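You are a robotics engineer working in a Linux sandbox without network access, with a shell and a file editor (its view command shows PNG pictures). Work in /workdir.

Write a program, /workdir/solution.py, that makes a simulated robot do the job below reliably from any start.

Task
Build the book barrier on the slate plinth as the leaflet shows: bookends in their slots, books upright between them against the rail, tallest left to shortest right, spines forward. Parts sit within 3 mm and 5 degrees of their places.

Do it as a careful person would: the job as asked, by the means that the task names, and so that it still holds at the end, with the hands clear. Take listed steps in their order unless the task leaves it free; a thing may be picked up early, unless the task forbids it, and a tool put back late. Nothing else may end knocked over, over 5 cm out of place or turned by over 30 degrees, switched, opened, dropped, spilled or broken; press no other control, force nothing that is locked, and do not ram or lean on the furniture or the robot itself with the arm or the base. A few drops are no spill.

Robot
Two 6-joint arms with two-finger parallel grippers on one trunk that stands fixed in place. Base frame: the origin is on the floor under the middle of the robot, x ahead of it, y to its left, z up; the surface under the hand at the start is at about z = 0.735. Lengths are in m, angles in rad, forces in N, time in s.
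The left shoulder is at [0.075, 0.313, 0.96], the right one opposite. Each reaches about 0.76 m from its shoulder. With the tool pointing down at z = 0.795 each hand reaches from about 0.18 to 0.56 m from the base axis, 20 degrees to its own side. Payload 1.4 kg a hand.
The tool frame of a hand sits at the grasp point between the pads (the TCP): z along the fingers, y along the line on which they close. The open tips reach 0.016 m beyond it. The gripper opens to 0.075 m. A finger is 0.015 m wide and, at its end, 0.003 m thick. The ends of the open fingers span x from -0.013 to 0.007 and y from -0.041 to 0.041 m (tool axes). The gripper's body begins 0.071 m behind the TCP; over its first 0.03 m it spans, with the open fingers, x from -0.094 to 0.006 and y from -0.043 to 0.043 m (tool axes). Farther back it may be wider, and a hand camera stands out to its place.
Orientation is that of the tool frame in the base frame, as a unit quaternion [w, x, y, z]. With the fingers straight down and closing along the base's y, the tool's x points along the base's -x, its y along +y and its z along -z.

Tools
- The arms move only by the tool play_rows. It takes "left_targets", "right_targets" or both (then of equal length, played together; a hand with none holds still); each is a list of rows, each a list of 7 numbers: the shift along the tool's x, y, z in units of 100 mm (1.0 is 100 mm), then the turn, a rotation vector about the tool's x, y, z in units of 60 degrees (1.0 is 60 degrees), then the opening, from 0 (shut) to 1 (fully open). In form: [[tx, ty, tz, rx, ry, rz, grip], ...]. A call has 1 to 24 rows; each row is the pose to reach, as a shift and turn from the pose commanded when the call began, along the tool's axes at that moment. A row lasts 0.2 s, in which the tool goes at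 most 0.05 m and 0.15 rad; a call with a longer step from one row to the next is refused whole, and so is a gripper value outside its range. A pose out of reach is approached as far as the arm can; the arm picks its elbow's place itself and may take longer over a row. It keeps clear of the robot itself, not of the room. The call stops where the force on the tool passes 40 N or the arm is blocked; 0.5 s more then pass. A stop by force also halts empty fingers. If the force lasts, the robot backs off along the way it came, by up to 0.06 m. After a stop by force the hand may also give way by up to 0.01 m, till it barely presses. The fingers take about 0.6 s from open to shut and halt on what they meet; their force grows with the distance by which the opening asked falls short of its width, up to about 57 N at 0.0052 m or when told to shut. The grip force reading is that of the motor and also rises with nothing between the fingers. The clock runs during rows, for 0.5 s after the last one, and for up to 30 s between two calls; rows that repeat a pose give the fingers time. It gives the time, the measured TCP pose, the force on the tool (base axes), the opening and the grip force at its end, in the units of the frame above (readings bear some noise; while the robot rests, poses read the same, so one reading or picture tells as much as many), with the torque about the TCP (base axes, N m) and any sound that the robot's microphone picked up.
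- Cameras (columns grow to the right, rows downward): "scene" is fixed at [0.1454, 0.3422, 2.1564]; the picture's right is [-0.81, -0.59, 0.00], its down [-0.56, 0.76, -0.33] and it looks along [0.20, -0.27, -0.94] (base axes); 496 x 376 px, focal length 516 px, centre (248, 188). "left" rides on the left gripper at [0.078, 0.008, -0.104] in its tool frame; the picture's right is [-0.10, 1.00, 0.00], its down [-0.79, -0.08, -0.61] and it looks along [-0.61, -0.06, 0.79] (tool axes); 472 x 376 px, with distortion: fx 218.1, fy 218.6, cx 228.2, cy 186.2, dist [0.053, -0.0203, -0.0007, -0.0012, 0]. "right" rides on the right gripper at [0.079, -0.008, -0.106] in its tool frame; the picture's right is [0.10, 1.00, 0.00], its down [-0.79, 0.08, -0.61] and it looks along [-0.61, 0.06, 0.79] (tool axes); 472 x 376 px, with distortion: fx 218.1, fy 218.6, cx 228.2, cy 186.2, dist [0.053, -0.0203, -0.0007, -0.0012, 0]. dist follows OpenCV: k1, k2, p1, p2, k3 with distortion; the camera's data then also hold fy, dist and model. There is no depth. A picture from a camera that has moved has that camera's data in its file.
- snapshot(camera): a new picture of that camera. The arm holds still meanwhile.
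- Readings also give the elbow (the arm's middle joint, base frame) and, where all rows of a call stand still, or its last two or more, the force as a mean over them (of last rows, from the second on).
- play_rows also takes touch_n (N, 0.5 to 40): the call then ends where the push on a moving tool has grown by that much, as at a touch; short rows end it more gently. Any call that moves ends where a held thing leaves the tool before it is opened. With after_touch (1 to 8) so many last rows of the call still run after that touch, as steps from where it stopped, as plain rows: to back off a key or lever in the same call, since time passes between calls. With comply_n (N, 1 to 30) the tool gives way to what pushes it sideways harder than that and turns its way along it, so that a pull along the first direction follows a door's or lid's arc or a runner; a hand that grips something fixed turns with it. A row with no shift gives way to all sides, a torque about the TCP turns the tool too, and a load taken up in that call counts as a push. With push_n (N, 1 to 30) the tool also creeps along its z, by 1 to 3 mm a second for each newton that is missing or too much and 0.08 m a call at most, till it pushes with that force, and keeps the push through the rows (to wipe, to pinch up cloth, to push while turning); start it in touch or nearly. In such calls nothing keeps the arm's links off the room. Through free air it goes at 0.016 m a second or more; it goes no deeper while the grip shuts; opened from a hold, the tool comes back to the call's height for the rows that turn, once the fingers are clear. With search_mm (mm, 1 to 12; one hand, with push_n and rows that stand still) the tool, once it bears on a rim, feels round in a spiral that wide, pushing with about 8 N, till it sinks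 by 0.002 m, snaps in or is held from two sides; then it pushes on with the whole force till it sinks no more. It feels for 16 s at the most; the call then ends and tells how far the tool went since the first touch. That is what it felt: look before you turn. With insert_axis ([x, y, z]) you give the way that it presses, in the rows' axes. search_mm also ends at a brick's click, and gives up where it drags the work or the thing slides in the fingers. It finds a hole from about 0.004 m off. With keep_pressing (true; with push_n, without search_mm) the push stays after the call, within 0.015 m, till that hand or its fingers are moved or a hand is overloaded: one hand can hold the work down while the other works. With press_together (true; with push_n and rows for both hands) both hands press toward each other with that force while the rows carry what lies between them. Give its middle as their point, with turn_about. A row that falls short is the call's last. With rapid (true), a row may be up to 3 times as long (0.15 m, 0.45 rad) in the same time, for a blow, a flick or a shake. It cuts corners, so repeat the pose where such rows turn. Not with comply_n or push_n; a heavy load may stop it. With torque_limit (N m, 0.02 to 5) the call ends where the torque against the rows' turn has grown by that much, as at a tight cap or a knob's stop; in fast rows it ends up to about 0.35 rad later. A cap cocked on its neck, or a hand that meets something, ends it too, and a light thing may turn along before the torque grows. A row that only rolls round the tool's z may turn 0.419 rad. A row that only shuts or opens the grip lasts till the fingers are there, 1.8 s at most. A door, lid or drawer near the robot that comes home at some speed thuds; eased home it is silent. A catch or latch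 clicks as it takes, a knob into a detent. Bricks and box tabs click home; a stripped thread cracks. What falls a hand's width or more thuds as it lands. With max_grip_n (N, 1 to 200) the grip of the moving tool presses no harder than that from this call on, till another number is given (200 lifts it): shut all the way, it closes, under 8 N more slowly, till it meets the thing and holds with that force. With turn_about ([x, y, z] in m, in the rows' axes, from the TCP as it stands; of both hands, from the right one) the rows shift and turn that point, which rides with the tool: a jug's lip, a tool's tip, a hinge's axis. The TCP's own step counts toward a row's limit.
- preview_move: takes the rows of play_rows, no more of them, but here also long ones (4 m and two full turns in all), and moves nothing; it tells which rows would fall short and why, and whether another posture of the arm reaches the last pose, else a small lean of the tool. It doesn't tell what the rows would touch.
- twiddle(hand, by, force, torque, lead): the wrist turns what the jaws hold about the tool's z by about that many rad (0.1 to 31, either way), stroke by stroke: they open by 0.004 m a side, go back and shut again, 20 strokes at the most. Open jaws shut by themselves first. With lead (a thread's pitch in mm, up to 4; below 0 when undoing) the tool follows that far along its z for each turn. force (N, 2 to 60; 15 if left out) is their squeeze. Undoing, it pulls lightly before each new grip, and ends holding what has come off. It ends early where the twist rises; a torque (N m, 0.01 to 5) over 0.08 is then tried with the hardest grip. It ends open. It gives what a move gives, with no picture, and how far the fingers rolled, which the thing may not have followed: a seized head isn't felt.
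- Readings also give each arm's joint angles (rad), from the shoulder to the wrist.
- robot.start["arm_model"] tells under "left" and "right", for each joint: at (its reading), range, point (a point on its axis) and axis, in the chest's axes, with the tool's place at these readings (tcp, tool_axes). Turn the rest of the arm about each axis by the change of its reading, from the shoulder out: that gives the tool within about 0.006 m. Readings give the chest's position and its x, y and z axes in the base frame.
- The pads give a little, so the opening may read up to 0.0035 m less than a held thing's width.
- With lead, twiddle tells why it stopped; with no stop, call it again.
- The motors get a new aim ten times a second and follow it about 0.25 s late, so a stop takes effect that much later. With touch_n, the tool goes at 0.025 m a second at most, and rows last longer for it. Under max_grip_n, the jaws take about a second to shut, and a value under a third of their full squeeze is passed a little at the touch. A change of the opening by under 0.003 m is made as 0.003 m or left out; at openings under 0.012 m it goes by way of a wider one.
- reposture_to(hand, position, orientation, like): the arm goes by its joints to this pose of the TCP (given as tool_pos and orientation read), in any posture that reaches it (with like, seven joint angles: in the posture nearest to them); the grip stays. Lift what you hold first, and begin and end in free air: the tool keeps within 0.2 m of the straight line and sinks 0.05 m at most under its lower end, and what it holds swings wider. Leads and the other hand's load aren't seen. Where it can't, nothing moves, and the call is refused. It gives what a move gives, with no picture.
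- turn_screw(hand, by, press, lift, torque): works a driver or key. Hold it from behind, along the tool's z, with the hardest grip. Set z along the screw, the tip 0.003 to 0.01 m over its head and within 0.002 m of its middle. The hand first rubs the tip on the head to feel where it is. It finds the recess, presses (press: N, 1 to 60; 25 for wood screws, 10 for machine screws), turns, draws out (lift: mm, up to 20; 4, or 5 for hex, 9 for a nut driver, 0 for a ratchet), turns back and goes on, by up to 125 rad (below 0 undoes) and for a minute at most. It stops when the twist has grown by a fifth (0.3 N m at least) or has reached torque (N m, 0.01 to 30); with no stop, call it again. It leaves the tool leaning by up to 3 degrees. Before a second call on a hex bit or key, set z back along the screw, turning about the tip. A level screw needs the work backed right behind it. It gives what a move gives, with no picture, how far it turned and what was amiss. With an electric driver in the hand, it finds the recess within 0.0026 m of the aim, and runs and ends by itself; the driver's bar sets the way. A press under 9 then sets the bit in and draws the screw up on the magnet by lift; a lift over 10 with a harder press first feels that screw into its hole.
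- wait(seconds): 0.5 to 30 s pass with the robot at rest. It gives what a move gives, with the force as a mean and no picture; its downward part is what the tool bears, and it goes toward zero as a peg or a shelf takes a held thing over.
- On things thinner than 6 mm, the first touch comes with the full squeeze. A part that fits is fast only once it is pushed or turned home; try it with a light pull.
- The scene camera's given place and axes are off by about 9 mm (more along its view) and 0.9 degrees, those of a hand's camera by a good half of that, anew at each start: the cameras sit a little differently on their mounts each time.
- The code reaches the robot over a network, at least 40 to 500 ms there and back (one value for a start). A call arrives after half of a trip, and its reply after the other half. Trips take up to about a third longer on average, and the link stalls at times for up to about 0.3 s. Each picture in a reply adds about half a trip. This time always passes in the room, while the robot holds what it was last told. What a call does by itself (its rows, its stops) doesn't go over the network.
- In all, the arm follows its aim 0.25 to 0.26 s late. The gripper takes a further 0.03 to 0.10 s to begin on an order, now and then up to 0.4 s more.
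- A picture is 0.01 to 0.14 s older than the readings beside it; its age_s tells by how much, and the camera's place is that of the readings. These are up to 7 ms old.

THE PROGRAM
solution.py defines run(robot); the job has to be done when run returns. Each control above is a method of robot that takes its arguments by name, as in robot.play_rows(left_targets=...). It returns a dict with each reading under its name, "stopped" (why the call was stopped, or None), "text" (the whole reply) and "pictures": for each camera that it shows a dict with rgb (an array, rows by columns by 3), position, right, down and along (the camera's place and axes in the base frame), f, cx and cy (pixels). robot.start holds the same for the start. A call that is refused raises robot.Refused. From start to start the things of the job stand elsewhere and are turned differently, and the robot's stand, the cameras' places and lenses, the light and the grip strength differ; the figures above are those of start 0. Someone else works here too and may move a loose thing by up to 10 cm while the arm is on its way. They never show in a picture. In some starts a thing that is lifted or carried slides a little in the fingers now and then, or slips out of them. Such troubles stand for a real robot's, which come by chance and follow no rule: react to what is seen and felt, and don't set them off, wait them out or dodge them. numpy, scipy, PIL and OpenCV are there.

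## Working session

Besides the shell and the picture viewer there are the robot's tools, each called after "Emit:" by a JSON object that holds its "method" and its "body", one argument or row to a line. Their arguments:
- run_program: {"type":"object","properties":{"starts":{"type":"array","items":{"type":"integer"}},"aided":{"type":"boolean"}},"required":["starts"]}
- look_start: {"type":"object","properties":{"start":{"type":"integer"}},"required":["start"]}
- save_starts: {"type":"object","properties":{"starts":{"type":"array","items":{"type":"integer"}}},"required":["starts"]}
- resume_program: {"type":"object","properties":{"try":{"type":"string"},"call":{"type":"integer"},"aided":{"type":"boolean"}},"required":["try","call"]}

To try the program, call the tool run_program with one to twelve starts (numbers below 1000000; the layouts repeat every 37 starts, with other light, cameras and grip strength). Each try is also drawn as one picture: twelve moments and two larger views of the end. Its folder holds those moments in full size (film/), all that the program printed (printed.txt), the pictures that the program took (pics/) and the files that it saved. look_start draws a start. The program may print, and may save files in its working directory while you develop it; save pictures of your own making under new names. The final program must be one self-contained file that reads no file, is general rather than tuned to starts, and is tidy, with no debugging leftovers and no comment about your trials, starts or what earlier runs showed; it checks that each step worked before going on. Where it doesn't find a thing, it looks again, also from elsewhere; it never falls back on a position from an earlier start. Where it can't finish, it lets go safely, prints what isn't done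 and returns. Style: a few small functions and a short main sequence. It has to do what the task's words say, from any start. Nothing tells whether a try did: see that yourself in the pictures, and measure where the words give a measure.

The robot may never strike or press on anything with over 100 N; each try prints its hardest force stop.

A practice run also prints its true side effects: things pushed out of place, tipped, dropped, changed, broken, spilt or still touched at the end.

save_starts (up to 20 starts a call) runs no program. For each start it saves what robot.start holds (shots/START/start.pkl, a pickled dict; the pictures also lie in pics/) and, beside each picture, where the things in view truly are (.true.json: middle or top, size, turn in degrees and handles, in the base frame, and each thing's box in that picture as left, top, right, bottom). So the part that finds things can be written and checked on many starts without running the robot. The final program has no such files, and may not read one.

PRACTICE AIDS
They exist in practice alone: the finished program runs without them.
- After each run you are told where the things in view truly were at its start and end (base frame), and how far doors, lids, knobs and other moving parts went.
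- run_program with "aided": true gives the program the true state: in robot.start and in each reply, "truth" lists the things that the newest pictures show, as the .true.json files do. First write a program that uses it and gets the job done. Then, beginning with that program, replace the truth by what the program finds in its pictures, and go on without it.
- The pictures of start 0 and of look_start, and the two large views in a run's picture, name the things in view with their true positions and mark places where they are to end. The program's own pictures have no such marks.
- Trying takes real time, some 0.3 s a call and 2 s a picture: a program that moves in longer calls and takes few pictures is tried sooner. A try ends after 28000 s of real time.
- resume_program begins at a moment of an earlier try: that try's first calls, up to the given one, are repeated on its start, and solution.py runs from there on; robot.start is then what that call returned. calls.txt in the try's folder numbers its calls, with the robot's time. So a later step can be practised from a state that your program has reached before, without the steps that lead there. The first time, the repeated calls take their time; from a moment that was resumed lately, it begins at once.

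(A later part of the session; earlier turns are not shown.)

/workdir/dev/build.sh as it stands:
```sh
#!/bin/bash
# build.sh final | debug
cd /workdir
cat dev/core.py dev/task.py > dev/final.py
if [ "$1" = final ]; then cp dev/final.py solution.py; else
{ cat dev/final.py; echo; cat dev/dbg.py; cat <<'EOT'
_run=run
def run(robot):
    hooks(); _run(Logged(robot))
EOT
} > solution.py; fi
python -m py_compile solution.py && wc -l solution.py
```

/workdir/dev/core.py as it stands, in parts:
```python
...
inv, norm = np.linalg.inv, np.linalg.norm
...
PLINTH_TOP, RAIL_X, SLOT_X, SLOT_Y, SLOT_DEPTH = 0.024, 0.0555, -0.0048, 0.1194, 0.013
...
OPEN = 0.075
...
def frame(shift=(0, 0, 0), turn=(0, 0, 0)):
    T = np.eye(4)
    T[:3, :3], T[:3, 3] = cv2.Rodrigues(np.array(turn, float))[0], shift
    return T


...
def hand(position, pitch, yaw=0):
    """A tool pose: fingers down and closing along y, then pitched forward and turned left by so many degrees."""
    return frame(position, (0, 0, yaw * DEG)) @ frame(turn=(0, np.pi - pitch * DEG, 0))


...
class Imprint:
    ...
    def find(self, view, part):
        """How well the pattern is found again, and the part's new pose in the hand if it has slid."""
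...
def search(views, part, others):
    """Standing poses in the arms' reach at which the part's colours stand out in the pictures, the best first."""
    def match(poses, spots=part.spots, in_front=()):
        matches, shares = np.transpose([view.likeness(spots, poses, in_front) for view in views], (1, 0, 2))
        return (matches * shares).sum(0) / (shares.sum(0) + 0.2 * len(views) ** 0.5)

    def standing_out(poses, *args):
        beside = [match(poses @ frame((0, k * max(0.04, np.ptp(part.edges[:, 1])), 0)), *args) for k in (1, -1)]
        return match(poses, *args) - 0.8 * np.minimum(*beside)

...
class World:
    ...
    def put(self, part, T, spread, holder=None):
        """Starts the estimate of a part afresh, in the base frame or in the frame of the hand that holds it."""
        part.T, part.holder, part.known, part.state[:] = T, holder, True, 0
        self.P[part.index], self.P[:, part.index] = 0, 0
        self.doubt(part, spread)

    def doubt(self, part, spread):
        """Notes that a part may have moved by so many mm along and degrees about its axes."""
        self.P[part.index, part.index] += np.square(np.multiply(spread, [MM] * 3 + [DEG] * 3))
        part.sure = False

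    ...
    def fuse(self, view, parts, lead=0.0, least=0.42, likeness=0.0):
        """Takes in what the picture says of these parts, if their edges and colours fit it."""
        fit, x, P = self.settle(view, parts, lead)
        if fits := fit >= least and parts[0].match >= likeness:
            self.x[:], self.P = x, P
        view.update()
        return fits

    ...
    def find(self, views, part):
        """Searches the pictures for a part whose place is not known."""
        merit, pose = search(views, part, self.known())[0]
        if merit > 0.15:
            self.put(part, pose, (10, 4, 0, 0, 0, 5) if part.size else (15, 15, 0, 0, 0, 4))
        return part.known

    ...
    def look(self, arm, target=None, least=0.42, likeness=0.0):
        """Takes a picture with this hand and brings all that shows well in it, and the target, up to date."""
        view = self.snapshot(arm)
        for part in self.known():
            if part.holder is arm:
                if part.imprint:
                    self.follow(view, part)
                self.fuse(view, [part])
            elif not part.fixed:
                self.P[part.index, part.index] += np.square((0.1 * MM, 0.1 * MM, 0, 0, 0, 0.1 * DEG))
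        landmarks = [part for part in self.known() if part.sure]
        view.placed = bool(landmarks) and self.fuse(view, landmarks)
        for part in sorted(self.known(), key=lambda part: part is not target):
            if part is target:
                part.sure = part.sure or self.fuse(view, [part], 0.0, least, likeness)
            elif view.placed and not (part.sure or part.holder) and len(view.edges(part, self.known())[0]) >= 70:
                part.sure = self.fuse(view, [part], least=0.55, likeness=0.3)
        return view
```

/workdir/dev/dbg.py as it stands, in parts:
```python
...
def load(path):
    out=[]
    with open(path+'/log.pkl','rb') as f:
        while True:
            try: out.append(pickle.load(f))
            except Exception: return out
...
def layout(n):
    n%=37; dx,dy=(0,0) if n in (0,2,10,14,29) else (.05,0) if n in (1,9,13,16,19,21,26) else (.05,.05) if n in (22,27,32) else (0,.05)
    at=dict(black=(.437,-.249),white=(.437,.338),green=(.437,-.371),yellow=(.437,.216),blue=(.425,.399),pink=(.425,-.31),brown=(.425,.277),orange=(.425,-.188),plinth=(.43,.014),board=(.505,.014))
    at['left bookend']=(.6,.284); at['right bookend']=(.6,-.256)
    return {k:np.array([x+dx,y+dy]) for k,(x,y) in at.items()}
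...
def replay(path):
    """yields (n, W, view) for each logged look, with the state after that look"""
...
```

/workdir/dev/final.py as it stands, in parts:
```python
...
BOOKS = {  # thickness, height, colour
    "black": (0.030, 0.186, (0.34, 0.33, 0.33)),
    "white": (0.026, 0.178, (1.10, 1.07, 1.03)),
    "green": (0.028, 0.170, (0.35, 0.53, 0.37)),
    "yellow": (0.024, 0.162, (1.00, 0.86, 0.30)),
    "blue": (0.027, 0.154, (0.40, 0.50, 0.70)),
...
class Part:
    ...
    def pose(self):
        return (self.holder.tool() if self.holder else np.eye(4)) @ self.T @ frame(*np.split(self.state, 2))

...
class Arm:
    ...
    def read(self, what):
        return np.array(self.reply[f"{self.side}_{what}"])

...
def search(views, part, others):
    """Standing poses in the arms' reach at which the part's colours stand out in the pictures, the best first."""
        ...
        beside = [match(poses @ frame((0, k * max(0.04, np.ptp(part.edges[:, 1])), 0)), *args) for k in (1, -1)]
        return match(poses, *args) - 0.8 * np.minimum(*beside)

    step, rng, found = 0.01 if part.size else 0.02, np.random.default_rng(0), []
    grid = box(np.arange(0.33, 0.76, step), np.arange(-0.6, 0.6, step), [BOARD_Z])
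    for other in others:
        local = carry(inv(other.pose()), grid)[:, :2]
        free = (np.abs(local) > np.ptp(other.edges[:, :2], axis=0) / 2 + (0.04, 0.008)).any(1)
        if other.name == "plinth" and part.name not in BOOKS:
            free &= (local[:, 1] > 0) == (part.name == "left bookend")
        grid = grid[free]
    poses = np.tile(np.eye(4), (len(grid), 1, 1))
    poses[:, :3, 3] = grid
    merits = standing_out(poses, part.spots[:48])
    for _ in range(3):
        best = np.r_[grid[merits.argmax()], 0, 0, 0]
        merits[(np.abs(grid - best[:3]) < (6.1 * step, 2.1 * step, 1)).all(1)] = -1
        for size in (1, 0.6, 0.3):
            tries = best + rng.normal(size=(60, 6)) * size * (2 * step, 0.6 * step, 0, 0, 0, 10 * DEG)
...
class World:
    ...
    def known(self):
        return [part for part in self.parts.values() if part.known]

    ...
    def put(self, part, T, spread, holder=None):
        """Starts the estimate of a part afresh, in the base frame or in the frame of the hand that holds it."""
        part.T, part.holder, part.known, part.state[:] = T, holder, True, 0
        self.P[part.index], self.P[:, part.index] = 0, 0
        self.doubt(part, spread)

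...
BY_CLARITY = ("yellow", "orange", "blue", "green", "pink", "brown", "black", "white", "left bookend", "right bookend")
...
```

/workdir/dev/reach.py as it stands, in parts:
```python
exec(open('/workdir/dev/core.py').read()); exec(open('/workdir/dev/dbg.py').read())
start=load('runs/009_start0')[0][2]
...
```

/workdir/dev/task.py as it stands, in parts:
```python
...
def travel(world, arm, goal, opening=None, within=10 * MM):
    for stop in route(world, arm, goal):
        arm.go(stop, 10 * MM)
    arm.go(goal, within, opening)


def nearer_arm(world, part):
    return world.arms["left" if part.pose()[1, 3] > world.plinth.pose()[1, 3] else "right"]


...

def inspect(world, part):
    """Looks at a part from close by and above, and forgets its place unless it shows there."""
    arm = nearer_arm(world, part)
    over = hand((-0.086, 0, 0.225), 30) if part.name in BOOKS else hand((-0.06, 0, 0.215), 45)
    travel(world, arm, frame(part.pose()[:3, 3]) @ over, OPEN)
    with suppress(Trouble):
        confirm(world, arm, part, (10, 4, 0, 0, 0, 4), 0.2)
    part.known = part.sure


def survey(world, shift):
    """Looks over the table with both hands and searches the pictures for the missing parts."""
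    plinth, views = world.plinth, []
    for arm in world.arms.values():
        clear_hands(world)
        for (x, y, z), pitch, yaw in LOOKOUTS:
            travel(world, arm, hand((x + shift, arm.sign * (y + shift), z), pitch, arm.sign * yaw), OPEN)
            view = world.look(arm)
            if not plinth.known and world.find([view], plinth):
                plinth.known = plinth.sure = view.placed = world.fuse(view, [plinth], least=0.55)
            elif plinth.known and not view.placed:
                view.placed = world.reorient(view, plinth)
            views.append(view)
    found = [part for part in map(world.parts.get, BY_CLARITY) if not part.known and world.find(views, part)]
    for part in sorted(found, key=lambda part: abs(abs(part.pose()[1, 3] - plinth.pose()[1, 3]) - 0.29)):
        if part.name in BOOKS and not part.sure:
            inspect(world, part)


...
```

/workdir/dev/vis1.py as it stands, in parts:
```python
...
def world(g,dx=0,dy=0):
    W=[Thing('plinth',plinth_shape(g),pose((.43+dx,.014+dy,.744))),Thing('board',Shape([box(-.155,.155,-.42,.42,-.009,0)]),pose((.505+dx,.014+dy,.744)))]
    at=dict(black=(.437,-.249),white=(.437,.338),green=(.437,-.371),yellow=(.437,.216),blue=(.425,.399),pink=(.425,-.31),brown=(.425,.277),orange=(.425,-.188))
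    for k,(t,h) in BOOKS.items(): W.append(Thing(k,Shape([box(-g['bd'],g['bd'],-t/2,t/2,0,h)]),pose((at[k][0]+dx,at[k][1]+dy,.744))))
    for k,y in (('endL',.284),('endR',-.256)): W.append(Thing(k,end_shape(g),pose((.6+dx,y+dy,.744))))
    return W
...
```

View /tmp/a.jpg

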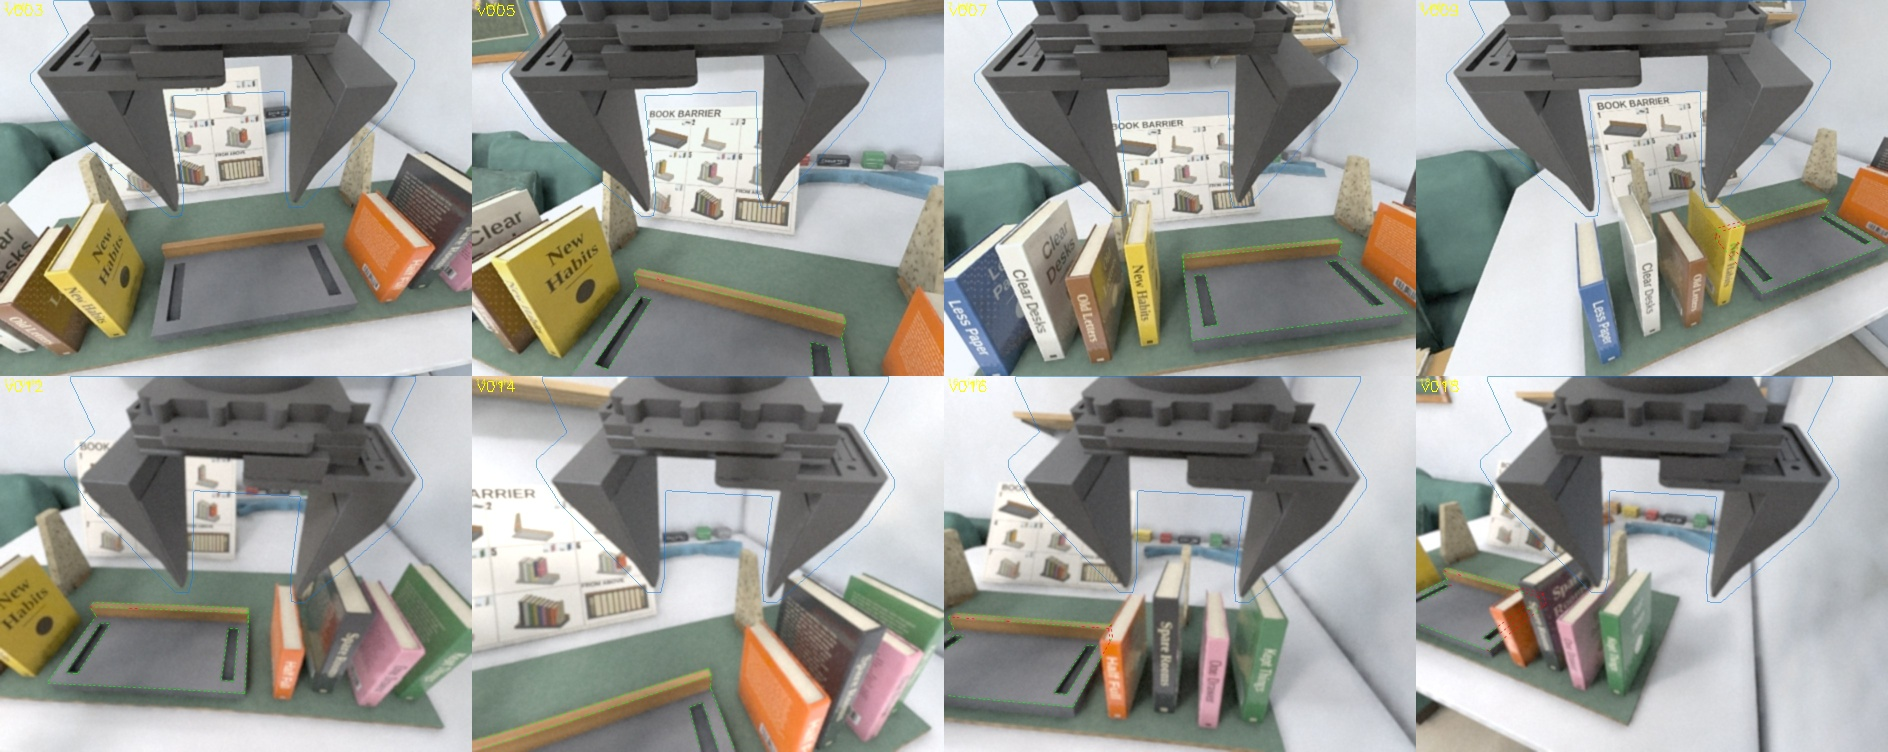

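```bash
cd /workdir; grep -h -o '{[^{]*green project board[^}]*}' -r shots/0/pics/*.true.json | head -2; python - <<'EOF'
import json,glob
for f in glob.glob('/workdir/shots/0/pics/*.true.json')[:1]:
    d=json.load(open(f)); 
    for t in (d if isinstance(d,list) else d.get('things',d)):
        if 'book' not in t['name']: print({k:v for k,v in t.items() if k in('name','centre','size','yaw')})
EOF
ls runs | tr '\n' ' '; cat dev/a2.py | head -30
```

```text
002_start1 004_start0 005_start0 006_start0 007_start0 008_start1 008_start10 008_start13 008_start2 008_start22 008_start27 008_start3 008_start32 008_start5 008_start6 008_start8 008_start9 009_start0 010_start0 011_start0 012_start1 013_start22 014_start22 015_start0 016_start0 017_start0 018_start0 019_start0 020_start0 021_start0 022_start22 022_start3 023_start22 023_start3 024_start11 024_start14 024_start16 024_start4 024_start64 024_start7 for f in ('core','dbg','task'): exec(open(f'/workdir/dev/{f}.py').read())
import re,sys
rng=np.random.default_rng(1)
def say(*a): pass
for run,looks in (('016_start0',{24:'left bookend',26:'left bookend',65:'black',68:'black',111:'white',114:'white'}),('017_start0',None)):
    if looks is None:
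        looks={}; cur=None; k=0
        for l in open(f'/workdir/runs/{run}/notes.txt'):
            if l.startswith('====='): cur=l.split()[1]; k=0
            elif ' look ' in l and k<2: looks[int(l.split()[0][1:])]=cur; k+=1
    for n,W,v in replay('/workdir/runs/'+run):
        if n not in looks: continue
        p=W.parts[looks[n]]; x0,P0,T0=W.x.copy(),W.P.copy(),p.pose(); out=[]
        for t in range(13):
            W.x[:]=x0; W.P=P0.copy()
            d=0 if t==0 else rng.uniform(0.015,0.06); a=rng.uniform(0,2*np.pi) if t>3 else (0,0,np.pi,0)[t]
            W.put(p,shifted(T0,d*np.cos(a),d*np.sin(a)),(5,3,0,0,0,3))
            fit,x,P=W.settle(v,[p]); W.x[:]=x; e=norm(p.pose()[:3,3]-T0[:3,3])*1000
            out.append(f'{p.shown}/{fit:.2f}/{p.match:.2f}/e{e:.0f}')
        print(n,p.name[:6],' '.join(out),flush=True)
```

```bash
cd /workdir; python - <<'EOF'
import pickle,glob
exec(open('/workdir/dev/final.py').read()); exec(open('/workdir/dev/dbg.py').read())
seen={}
for name,kw,r in load('runs/024_start11'):
    if r is None: continue
    for t in r.get('truth') or []:
        if 'pocket' not in t['name']: seen[t['name']]=t
for k,t in seen.items(): print(k,t.get('centre'),t.get('size'),[x for x in t if x not in('name','centre','size','yaw','tilt','box')])
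EOF
cat > dev/a4.py <<'EOF'
# offline: the search on logged surveys
for f in ('core','dbg','task'): exec(open(f'/workdir/dev/{f}.py').read())
import sys
def say(*a): pass
for run in sys.argv[1:]:
    views=[]
    for n,W,v in replay('/workdir/runs/'+run):
        views.append(v)
        if len(views)==8: break
    L=layout(int(run.split('start')[1])); o=W.plinth.pose()[:2,3]-L['plinth']
    out=[]; t0=time.time()
    for k in BY_CLARITY:
        p=W.parts[k]; p.known=False
    for k in BY_CLARITY:
        p=W.parts[k]; r=search(views,p,W.known()); W.put(p,r[0][1],(10,4,0,0,0,5))
        e=[(m,(T[:2,3]-o-L[k])*1000) for m,T in r]
        false=[m for m,d in e if abs(d[0])>50 or abs(d[1])>35]
        out.append(f'{k[:3]} {e[0][0]:.2f}({e[0][1][0]:.0f},{e[0][1][1]:.0f})'+(f'|{false[0]:.2f}' if false else ''))
    print(run[4:],' '.join(out),f'{time.time()-t0:.0f}s',flush=True)
EOF
python - <<'EOF'
s=open('/workdir/dev/core.py').read()
old=s[s.index("        if other.name == \"plinth\" and part.name not in BOOKS:"):s.index("        grid = grid[free]")]
new='''        if other.name == "plinth":  # the kit stands around it, each bookend on its own side
            free &= local[:, 0] < (0.18 if part.name in BOOKS else 0.25)
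            free &= ((local[:, 1] > 0) == (part.name == "left bookend")) | (part.name in BOOKS)
'''
s=s.replace(old,new); open('/workdir/dev/core.py','w').write(s)
EOF
(python dev/a4.py 024_start11 024_start14 024_start16 024_start4 023_start22 > /tmp/o1 & python dev/a4.py 024_start64 024_start7 023_start3 021_start0 > /tmp/o2; wait; cat /tmp/o1 /tmp/o2)
```

```text
granite bookend [0.6, -0.206, 0.826] [0.018, 0.09, 0.165] ['foot_top_z']
slate plinth [0.43, 0.064, 0.77] [0.292, 0.132, 0.052] ['foot_top_z']
green project board [0.505, 0.064, 0.745] [0.84, 0.31, 0.021] ['foot_top_z']
old mobile phone [0.376, 0.209, 0.619] [0.046, 0.112, 0.021] ['foot_top_z']
small brown board [0.458, 0.299, 0.604] [0.23, 0.35, 0.009] ['foot_top_z']
book barrier leaflet [0.809, 0.177, 0.868] [0.42, 0.193, 0.265] ['foot_top_z']
start11 yel 0.47(8,-1)|0.15 ora 0.44(11,1)|0.13 blu 0.43(6,0)|0.18 gre 0.43(11,3)|0.13 pin 0.54(9,3) bro 0.41(6,1)|0.12 bla 0.33(10,-0)|0.15 whi 0.35(6,-5)|0.12 lef 0.41(-1,-4) rig 0.45(10,4)|0.20 14s
start14 yel 0.37(10,15)|0.17 ora 0.39(11,6)|0.14 blu 0.41(12,13)|0.15 gre 0.40(6,-1) pin 0.51(9,2)|0.14 bro 0.32(8,14)|0.11 bla 0.28(5,2)|0.19 whi 0.40(9,8)|0.11 lef 0.38(26,26)|0.29 rig 0.31(43,6)|0.22 13s
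start16 yel 0.39(14,-0) ora 0.46(14,4) blu 0.45(22,0) gre 0.48(15,2) pin 0.57(16,-9) bro 0.39(22,3)|0.16 bla 0.33(13,5)|0.19 whi 0.44(20,-6)|0.18 lef 0.42(5,2)|0.21 rig 0.50(13,4)|0.20 15s
start4 yel 0.41(16,2)|0.14 ora 0.45(11,7)|0.19 blu 0.42(14,5)|0.14 gre 0.41(7,2)|0.14 pin 0.54(9,3)|0.22 bro 0.42(17,3)|0.20 bla 0.34(10,6)|0.13 whi 0.38(13,-0)|0.13 lef 0.38(16,6) rig 0.46(14,2)|0.21 13s
start22 yel 0.51(11,6) ora 0.42(10,5) blu 0.47(9,4)|0.21 gre 0.44(19,1) pin 0.52(14,4) bro 0.50(9,5)|0.14 bla 0.32(14,2)|0.20 whi 0.50(5,3)|0.23 lef 0.30(40,45)|0.30 rig 0.37(22,9)|0.17 14s
start64 yel 0.53(4,-1)|0.13 ora 0.38(9,2)|0.19 blu 0.45(3,-5)|0.13 gre 0.44(15,3) pin 0.47(14,-22) bro 0.51(3,-0)|0.13 bla 0.24(6,-1)|0.21 whi 0.53(0,-4)|0.16 lef 0.39(3,3) rig 0.47(11,8)|0.26 17s
start7 yel 0.46(15,2) ora 0.41(10,3)|0.17 blu 0.40(10,-1)|0.17 gre 0.39(11,2) pin 0.51(13,3) bro 0.43(16,2)|0.13 bla 0.31(11,3)|0.13 whi 0.33(9,-3)|0.12 lef 0.33(-2,-6)|0.26 rig 0.39(12,4) 13s
start3 yel 0.49(2,-1) ora 0.42(5,2)|0.14 blu 0.42(-4,-0) gre 0.39(4,-0)|0.12 pin 0.54(6,-2)|0.18 bro 0.47(0,-0) bla 0.34(3,0)|0.18 whi 0.45(-5,-3) lef 0.44(-4,-1)|0.26 rig 0.44(8,2)|0.19 14sTraceback (most recent call last):
  File "/workdir/dev/a4.py", line 15, in <module>
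    p=W.parts[k]; r=search(views,p,W.known()); W.put(p,r[0][1],(10,4,0,0,0,5))
                    ~~~~~~^^^^^^^^^^^^^^^^^^^
  File "<string>", line 468, in search
  File "<string>", line 454, in standing_out
  File "<string>", line 450, in match
    return _wrapfunc(a, 'transpose', axes)
    return _wrapit(obj, method, *args, **kwds)
    result = getattr(arr, method)(*args, **kwds)
ValueError: axes don't match array
```

```bash
cd /workdir; cat > dev/a5.py <<'EOF'
import re,glob,numpy as np,sys
rows=[]
for f in glob.glob('/workdir/runs/02[3-9]*/notes.txt')+glob.glob('/workdir/runs/03*/notes.txt'):
    done=set(); cur=None
    for l in open(f):
        if l.startswith('>> install'): n=l[11:].strip(); cur=n[:3]+n[-1]
        if l.startswith('== done'): done.add(cur)
        if ' look ' in l and 'placed=True' in l:
            for k,s,fit,m,q in re.findall(r'(\w{4}):(\d+)/([\d.]+)/([\d.]+)(\??)',l):
                if k!='plih' and k not in done and k!=cur and not q: rows.append((int(s),float(fit),float(m),k,f.split('/')[-2],l.split()[0]))
R=np.array([r[:3] for r in rows]); print(len(R))
for lo in (30,50,70):
    A=R[R[:,0]>=lo]; print(lo,len(A),'fit pct',np.percentile(A[:,1],[0,.1,1,5,50]).round(2),'match pct',np.percentile(A[:,2],[0,.1,1,5,50]).round(2),'sum',np.percentile(A[:,1]+A[:,2],[0,.1,1,5,50]).round(2))
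for r in sorted([r for r in rows if r[0]>=50],key=lambda r:r[1]+r[2])[:12]: print(r)
EOF
python dev/a5.py; for s in 14 7 64; do echo == $s; grep -E '!!|== done|== review|SLID' runs/024_start$s/notes.txt | cut -c1-100 | grep -v 'imprint 0.9. SLID \[ *-\?[01]\.' | awk '/== done/{printf "%s ", $0; next}{print}' | sed 's/cpu [0-9]* wall [0-9]*//g; s/  */ /g'; done
```

```text
1962
30 1662 fit pct [0.   0.08 0.29 0.54 0.7 ] match pct [0.01 0.03 0.06 0.29 0.52] sum [0.05 0.14 0.51 0.93 1.22]
50 1221 fit pct [0.13 0.17 0.45 0.54 0.68] match pct [0.03 0.04 0.25 0.33 0.53] sum [0.57 0.59 0.79 0.95 1.22]
70 946 fit pct [0.25 0.31 0.48 0.55 0.68] match pct [0.22 0.22 0.28 0.35 0.54] sum [0.75 0.79 0.84 0.97 1.23]
(56, 0.54, 0.03, 'bron', '024_start14', '#98')
(51, 0.54, 0.04, 'bron', '024_start14', '#96')
(52, 0.25, 0.36, 'rigd', '024_start14', '#87')
(50, 0.18, 0.44, 'rigd', '024_start7', '#276')
(57, 0.13, 0.49, 'rigd', '024_start7', '#283')
(50, 0.35, 0.29, 'rigd', '024_start14', '#78')
(50, 0.58, 0.06, 'bron', '024_start64', '#79')
(50, 0.28, 0.37, 'rigd', '024_start14', '#76')
(60, 0.17, 0.57, 'rigd', '024_start7', '#152')
(54, 0.61, 0.14, 'bron', '024_start64', '#175')
(165, 0.53, 0.22, 'orae', '023_start22', '#397')
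(65, 0.36, 0.41, 'bron', '023_start22', '#165')
== 14
 imprint 0.83 SLID [-1.2 0. 0.6 -0. 0.3 0. ]
== done left bookend [-2.9 -0.5 1.2 0.1 1.5 0.1] == done black [ 0.5 0.3 -0. 0. 0. 0.5] == done white [ 0.7 -0. 0. 0. 0. 0.7] == done green [ 0.8 -0.6 0. 0. 0. -0.3] == done yellow [ 1. 0.1 0. 0. 0. -0.7] == done blue [ 1. -0.7 -0. 0. 0. -0.1] == done pink [ 0.5 -0. -0. 0. 0. -0. ] == done brown [ 0.6 -0.1 -0. 0. 0. -0.9] == done orange [ 0.8 -1.1 -0. 0. 0. -0.3] == done right bookend [-0.1 -0.2 1.2 0.5 0.2 0.1] == review left bookend [0.5 1.3 1.3 0. 0.5 0.1] True 14 0.89
== review black [ 0.9 1. -0. 0. 0. -0. ] True 83 0.59
== review white [ 0.6 0.1 -0. 0. 0. -0.3] True 70 0.8
== review green [-0.3 1.4 -0. 0. 0. 0. ] True 63 0.86
== review yellow [ 0.5 0.6 -0. 0. 0. -0.4] True 58 0.75
== review blue [ 0. -0.3 -0. 0. 0. 0. ] True 87 0.8
== review pink [ 0.3 1. -0. 0. 0. 0.1] True 98 0.59
== review brown [ 0.4 1. -0. 0. 0. 0.1] True 90 0.67
== review orange [ 0.5 -0.2 -0. 0. 0. -0.2] True 89 0.73
== review right bookend [0.7 0.1 0.7 0.4 0.7 0.2] True 42 0.85
== 7
== done left bookend [-1.8 -0.4 1. 0.3 1. 0.2] == done black [ 0.9 -0. 0. 0. 0. 1.1] == done white [ 0.4 -0.5 0. 0. 0. 0. ] == done green [ 0.1 -0.8 -0. 0. 0. -0. ] == done yellow [ 0.6 0.4 -0. 0. 0. 0.3] == done blue [ 0.8 0. -0. 0. 0. -0.7] == done pink [ 0.6 -0.3 -0. 0. 0. 1. ] == done brown [ 0.2 -0.3 -0. 0. 0. -0.1] == done orange [ 0.6 -0.2 -0. 0. 0. -0.3] == done right bookend [-0.1 0.1 0.3 0. 1.5 -0.3] == review left bookend [-0.1 0.7 1.4 0.1 0.6 0.3] True 15 0.86
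== review black [ 0.7 -0.6 0. 0. 0. 0.1] True 84 0.94
== review white [ 0.4 0.7 -0. 0. 0. 0.1] True 73 0.78
== review green [ 0.4 -0.3 -0. 0. 0. 0.2] True 63 0.88
== review yellow [ 0.6 0.8 -0. 0. 0. 0. ] True 61 0.63
== review blue [ 0.5 0.7 -0. 0. 0. -0.4] True 85 0.46
== review pink [ 0.7 -0.6 -0. 0. 0. -0.2] True 89 0.68
== review brown [ 0.5 0.3 -0. 0. 0. -0.2] True 87 0.39
== review orange [ 0.7 0.3 -0. 0. 0. 0.2] True 79 0.83
== review right bookend [ 0.7 -0.6 0.6 0. 1.2 -0.3] True 42 0.86
== 64
 imprint 0.88 SLID [ 2.6 0. 0.5 0. -1.3 0. ]
== done left bookend [-1.3 -0.4 0.9 0. 0.5 -0.1] == done black [ 0.3 -0.2 0. 0. 0. 2. ] == done white [ 0.7 -0.8 0. 0. 0. 0. ] == done green [-0.2 -0. 0. 0. 0. 0.7] == done yellow [ 0.4 -0.5 0. 0. 0. -1.3] == done blue [ 0.5 -2.5 0. 0. 0. 0.5] == done pink [ 0.5 -0.4 0. 0. 0. 1.7] == done brown [ 0.6 -1. 0. 0. 0. 0. ] == done orange [ 0.5 -0.6 0. 0. 0. 1.7] == done right bookend [ 0.1 -0.2 0.9 0.1 0.8 0.3] == review left bookend [-0.4 1. 1.4 0.1 0.6 0.1] True 15 0.84
== review black [ 0.7 -1.1 0. 0. 0. -0.3] True 83 0.82
== review white [ 0.3 0.4 0. 0. 0. -0.1] True 72 0.77
== review green [ 0.2 -0. 0. 0. 0. 0.1] True 62 0.51
== review yellow [-0.2 0.6 0. 0. 0. -0.5] True 54 0.86
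== review blue [ 0. -1.3 0. 0. 0. 1.1] True 80 0.72
== review pink [ 0.3 -1.4 0. 0. 0. -0. ] True 90 0.68
== review brown [ 0.2 -0.3 0. 0. 0. 0.3] True 85 0.3
== review orange [ 0.4 -0.9 0. 0. 0. 0.6] True 75 0.85
== review right bookend [ 0.4 -0.6 1.1 0.1 0.5 0.3] True 33 0.8
```

```bash
cd /workdir; python - <<'EOF'
s=open('dev/core.py').read()
old=s[s.index("        if other.name == \"plinth\":  # the kit"):s.index("        grid = grid[free]")]
new='''        if other.name == "plinth" and part.name in BOOKS:
            on_top = (np.abs(local) < (0.06, 0.1)).all(1)
            grid[on_top, 2] += PLINTH_TOP
            free = (free | on_top) & (local[:, 0] < 0.18)
        elif other.name == "plinth":
            free &= (local[:, 0] < 0.25) & ((local[:, 1] > 0) == (part.name == "left bookend"))
'''
s=s.replace(old,new)
s=s.replace('''"""Standing poses in the arms' reach at which the part's colours stand out in the pictures, the best first."""''','''"""Standing poses around the plinth at which the part's colours stand out in the pictures, the best first."""''')
s=s.replace('''        """Starts the estimate of a part afresh, in the base frame or in the frame of the hand that holds it."""
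''','''        """Starts the estimate of a part afresh, measured from the plinth or from the hand that holds it."""
        shared = self.P[self.plinth.index]
        self.P = self.P - shared.T @ np.linalg.pinv(shared[:, self.plinth.index], 1e-8) @ shared
''')
s=s.replace('''        view.placed = bool(landmarks) and self.fuse(view, landmarks)
''','''        view.placed = bool(landmarks) and self.fuse(view, landmarks)
        for part in landmarks:
            if view.placed and not part.fixed and part.shown >= 50 and part.fit + part.match < 0.45:
                part.known = part.sure = False
''')
open('dev/core.py','w').write(s)
s=open('dev/task.py').read()
a=s.index("def inspect(");b=s.index("def survey(")
s=s[:a]+'''def inspect(world, part):
    """Looks at a part from close by and above, follows it up if it stands elsewhere, or else forgets its place."""
    arm = nearer_arm(world, part)
    over = hand((-0.086, 0, 0.225), 30) if part.name in BOOKS else hand((-0.06, 0, 0.215), 45)
    for _ in range(3):
        with suppress(Trouble):
            travel(world, arm, frame(part.pose()[:3, 3]) @ over, OPEN)
        world.doubt(part, (10, 4, 0, 0, 0, 4))
        view = world.look(arm, part, 0.55, 0.2)
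        part.known = part.sure
        if part.sure or not world.find([view], part):
            return
    part.known = False


'''+s[b:]
open('dev/task.py','w').write(s)
EOF
grep -n "def look" -A24 dev/core.py; dev/build.sh debug; python dev/a4.py 024_start11 024_start14
```

```text
653:    def look(self, arm, target=None, least=0.42, likeness=0.0):
654-        """Takes a picture with this hand and brings all that shows well in it, and the target, up to date."""
655-        view = self.snapshot(arm)
656-        for part in self.known():
657-            if part.holder is arm:
658-                if part.imprint:
659-                    self.follow(view, part)
660-                self.fuse(view, [part])
661-            elif not part.fixed:
662-                self.P[part.index, part.index] += np.square((0.1 * MM, 0.1 * MM, 0, 0, 0, 0.1 * DEG))
663-        landmarks = [part for part in self.known() if part.sure]
664-        view.placed = bool(landmarks) and self.fuse(view, landmarks)
665-        for part in landmarks:
666-            if view.placed and not part.fixed and part.shown >= 50 and part.fit + part.match < 0.45:
667-                part.known = part.sure = False
668-        for part in sorted(self.known(), key=lambda part: part is not target):
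669-            if part is target:
670-                part.sure = part.sure or self.fuse(view, [part], 0.0, least, likeness)
671-            elif view.placed and not (part.sure or part.holder) and len(view.edges(part, self.known())[0]) >= 70:
672-                part.sure = self.fuse(view, [part], least=0.55, likeness=0.3)
673-        return view
674-
675-
1277 solution.py
start11 yel 0.47(8,-1)|0.15 ora 0.44(11,1)|0.13 blu 0.43(6,0)|0.18 gre 0.43(11,3)|0.13 pin 0.54(9,3) bro 0.41(6,1)|0.12 bla 0.33(10,-0)|0.14 whi 0.35(6,-5)|0.12 lef 0.41(-1,-4) rig 0.45(10,4)|0.20 16s
start14 yel 0.37(10,15)|0.17 ora 0.39(11,6)|0.14 blu 0.41(12,13)|0.15 gre 0.40(6,-1) pin 0.51(9,2)|0.14 bro 0.32(8,14)|0.11 bla 0.28(5,2)|0.19 whi 0.40(9,8)|0.11 lef 0.38(26,26)|0.29 rig 0.31(43,6)|0.22 11s
```

```bash
cd /workdir; python - <<'EOF'
s=open('dev/core.py').read()
s=s.replace("self.P = self.P - shared.T @ np.linalg.pinv(shared[:, self.plinth.index], 1e-8) @ shared","self.P = self.P - shared.T @ inv(shared[:, self.plinth.index] + 1e-12 * np.eye(6)) @ shared")
open('dev/core.py','w').write(s)
EOF
dev/build.sh debug
cat > dev/sum.py <<'EOF'
"""summary of the notes of a batch"""
import re,sys,glob,numpy as np
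for d in sorted(glob.glob(f'/workdir/runs/{sys.argv[1]}_start*'),key=lambda p:int(p.split('start')[1])):
    L=open(d+'/notes.txt').read().splitlines()
    done=[(l.split('[')[0][8:].strip(),np.array(l.split('[')[1].split(']')[0].split(),float)) for l in L if l.startswith('== done')]
    rev=[np.array(l.split('[')[1].split(']')[0].split(),float) for l in L if l.startswith('== review')]
    big=[l for l in L if 'SLID' in l and np.abs(np.array(l.split('[')[1].split(']')[0].split(),float)).max()>3]
    n=lambda k:sum(l.startswith('>> '+k) for l in L)
    print(d.split('/')[-1],'survey',n('survey'),'inspect',n('inspect'),'bring',n('bring'),'slides',len(big),'min imprint',min([float(l.split()[1]) for l in L if l.strip().startswith('imprint')]+[1]),
      'max done',np.abs([o for _,o in done]).max(0) if done else '', 'max review',np.abs(rev).max(0) if rev else '',[l for l in L if 'wall' in l][-1].split(']')[1] if done else '')
    for i,l in enumerate(L):
        if l.startswith('PRINT') and 'barrier stands' not in l: print('    ',i,l[:150])
EOF
```

```text
1277 solution.py
```

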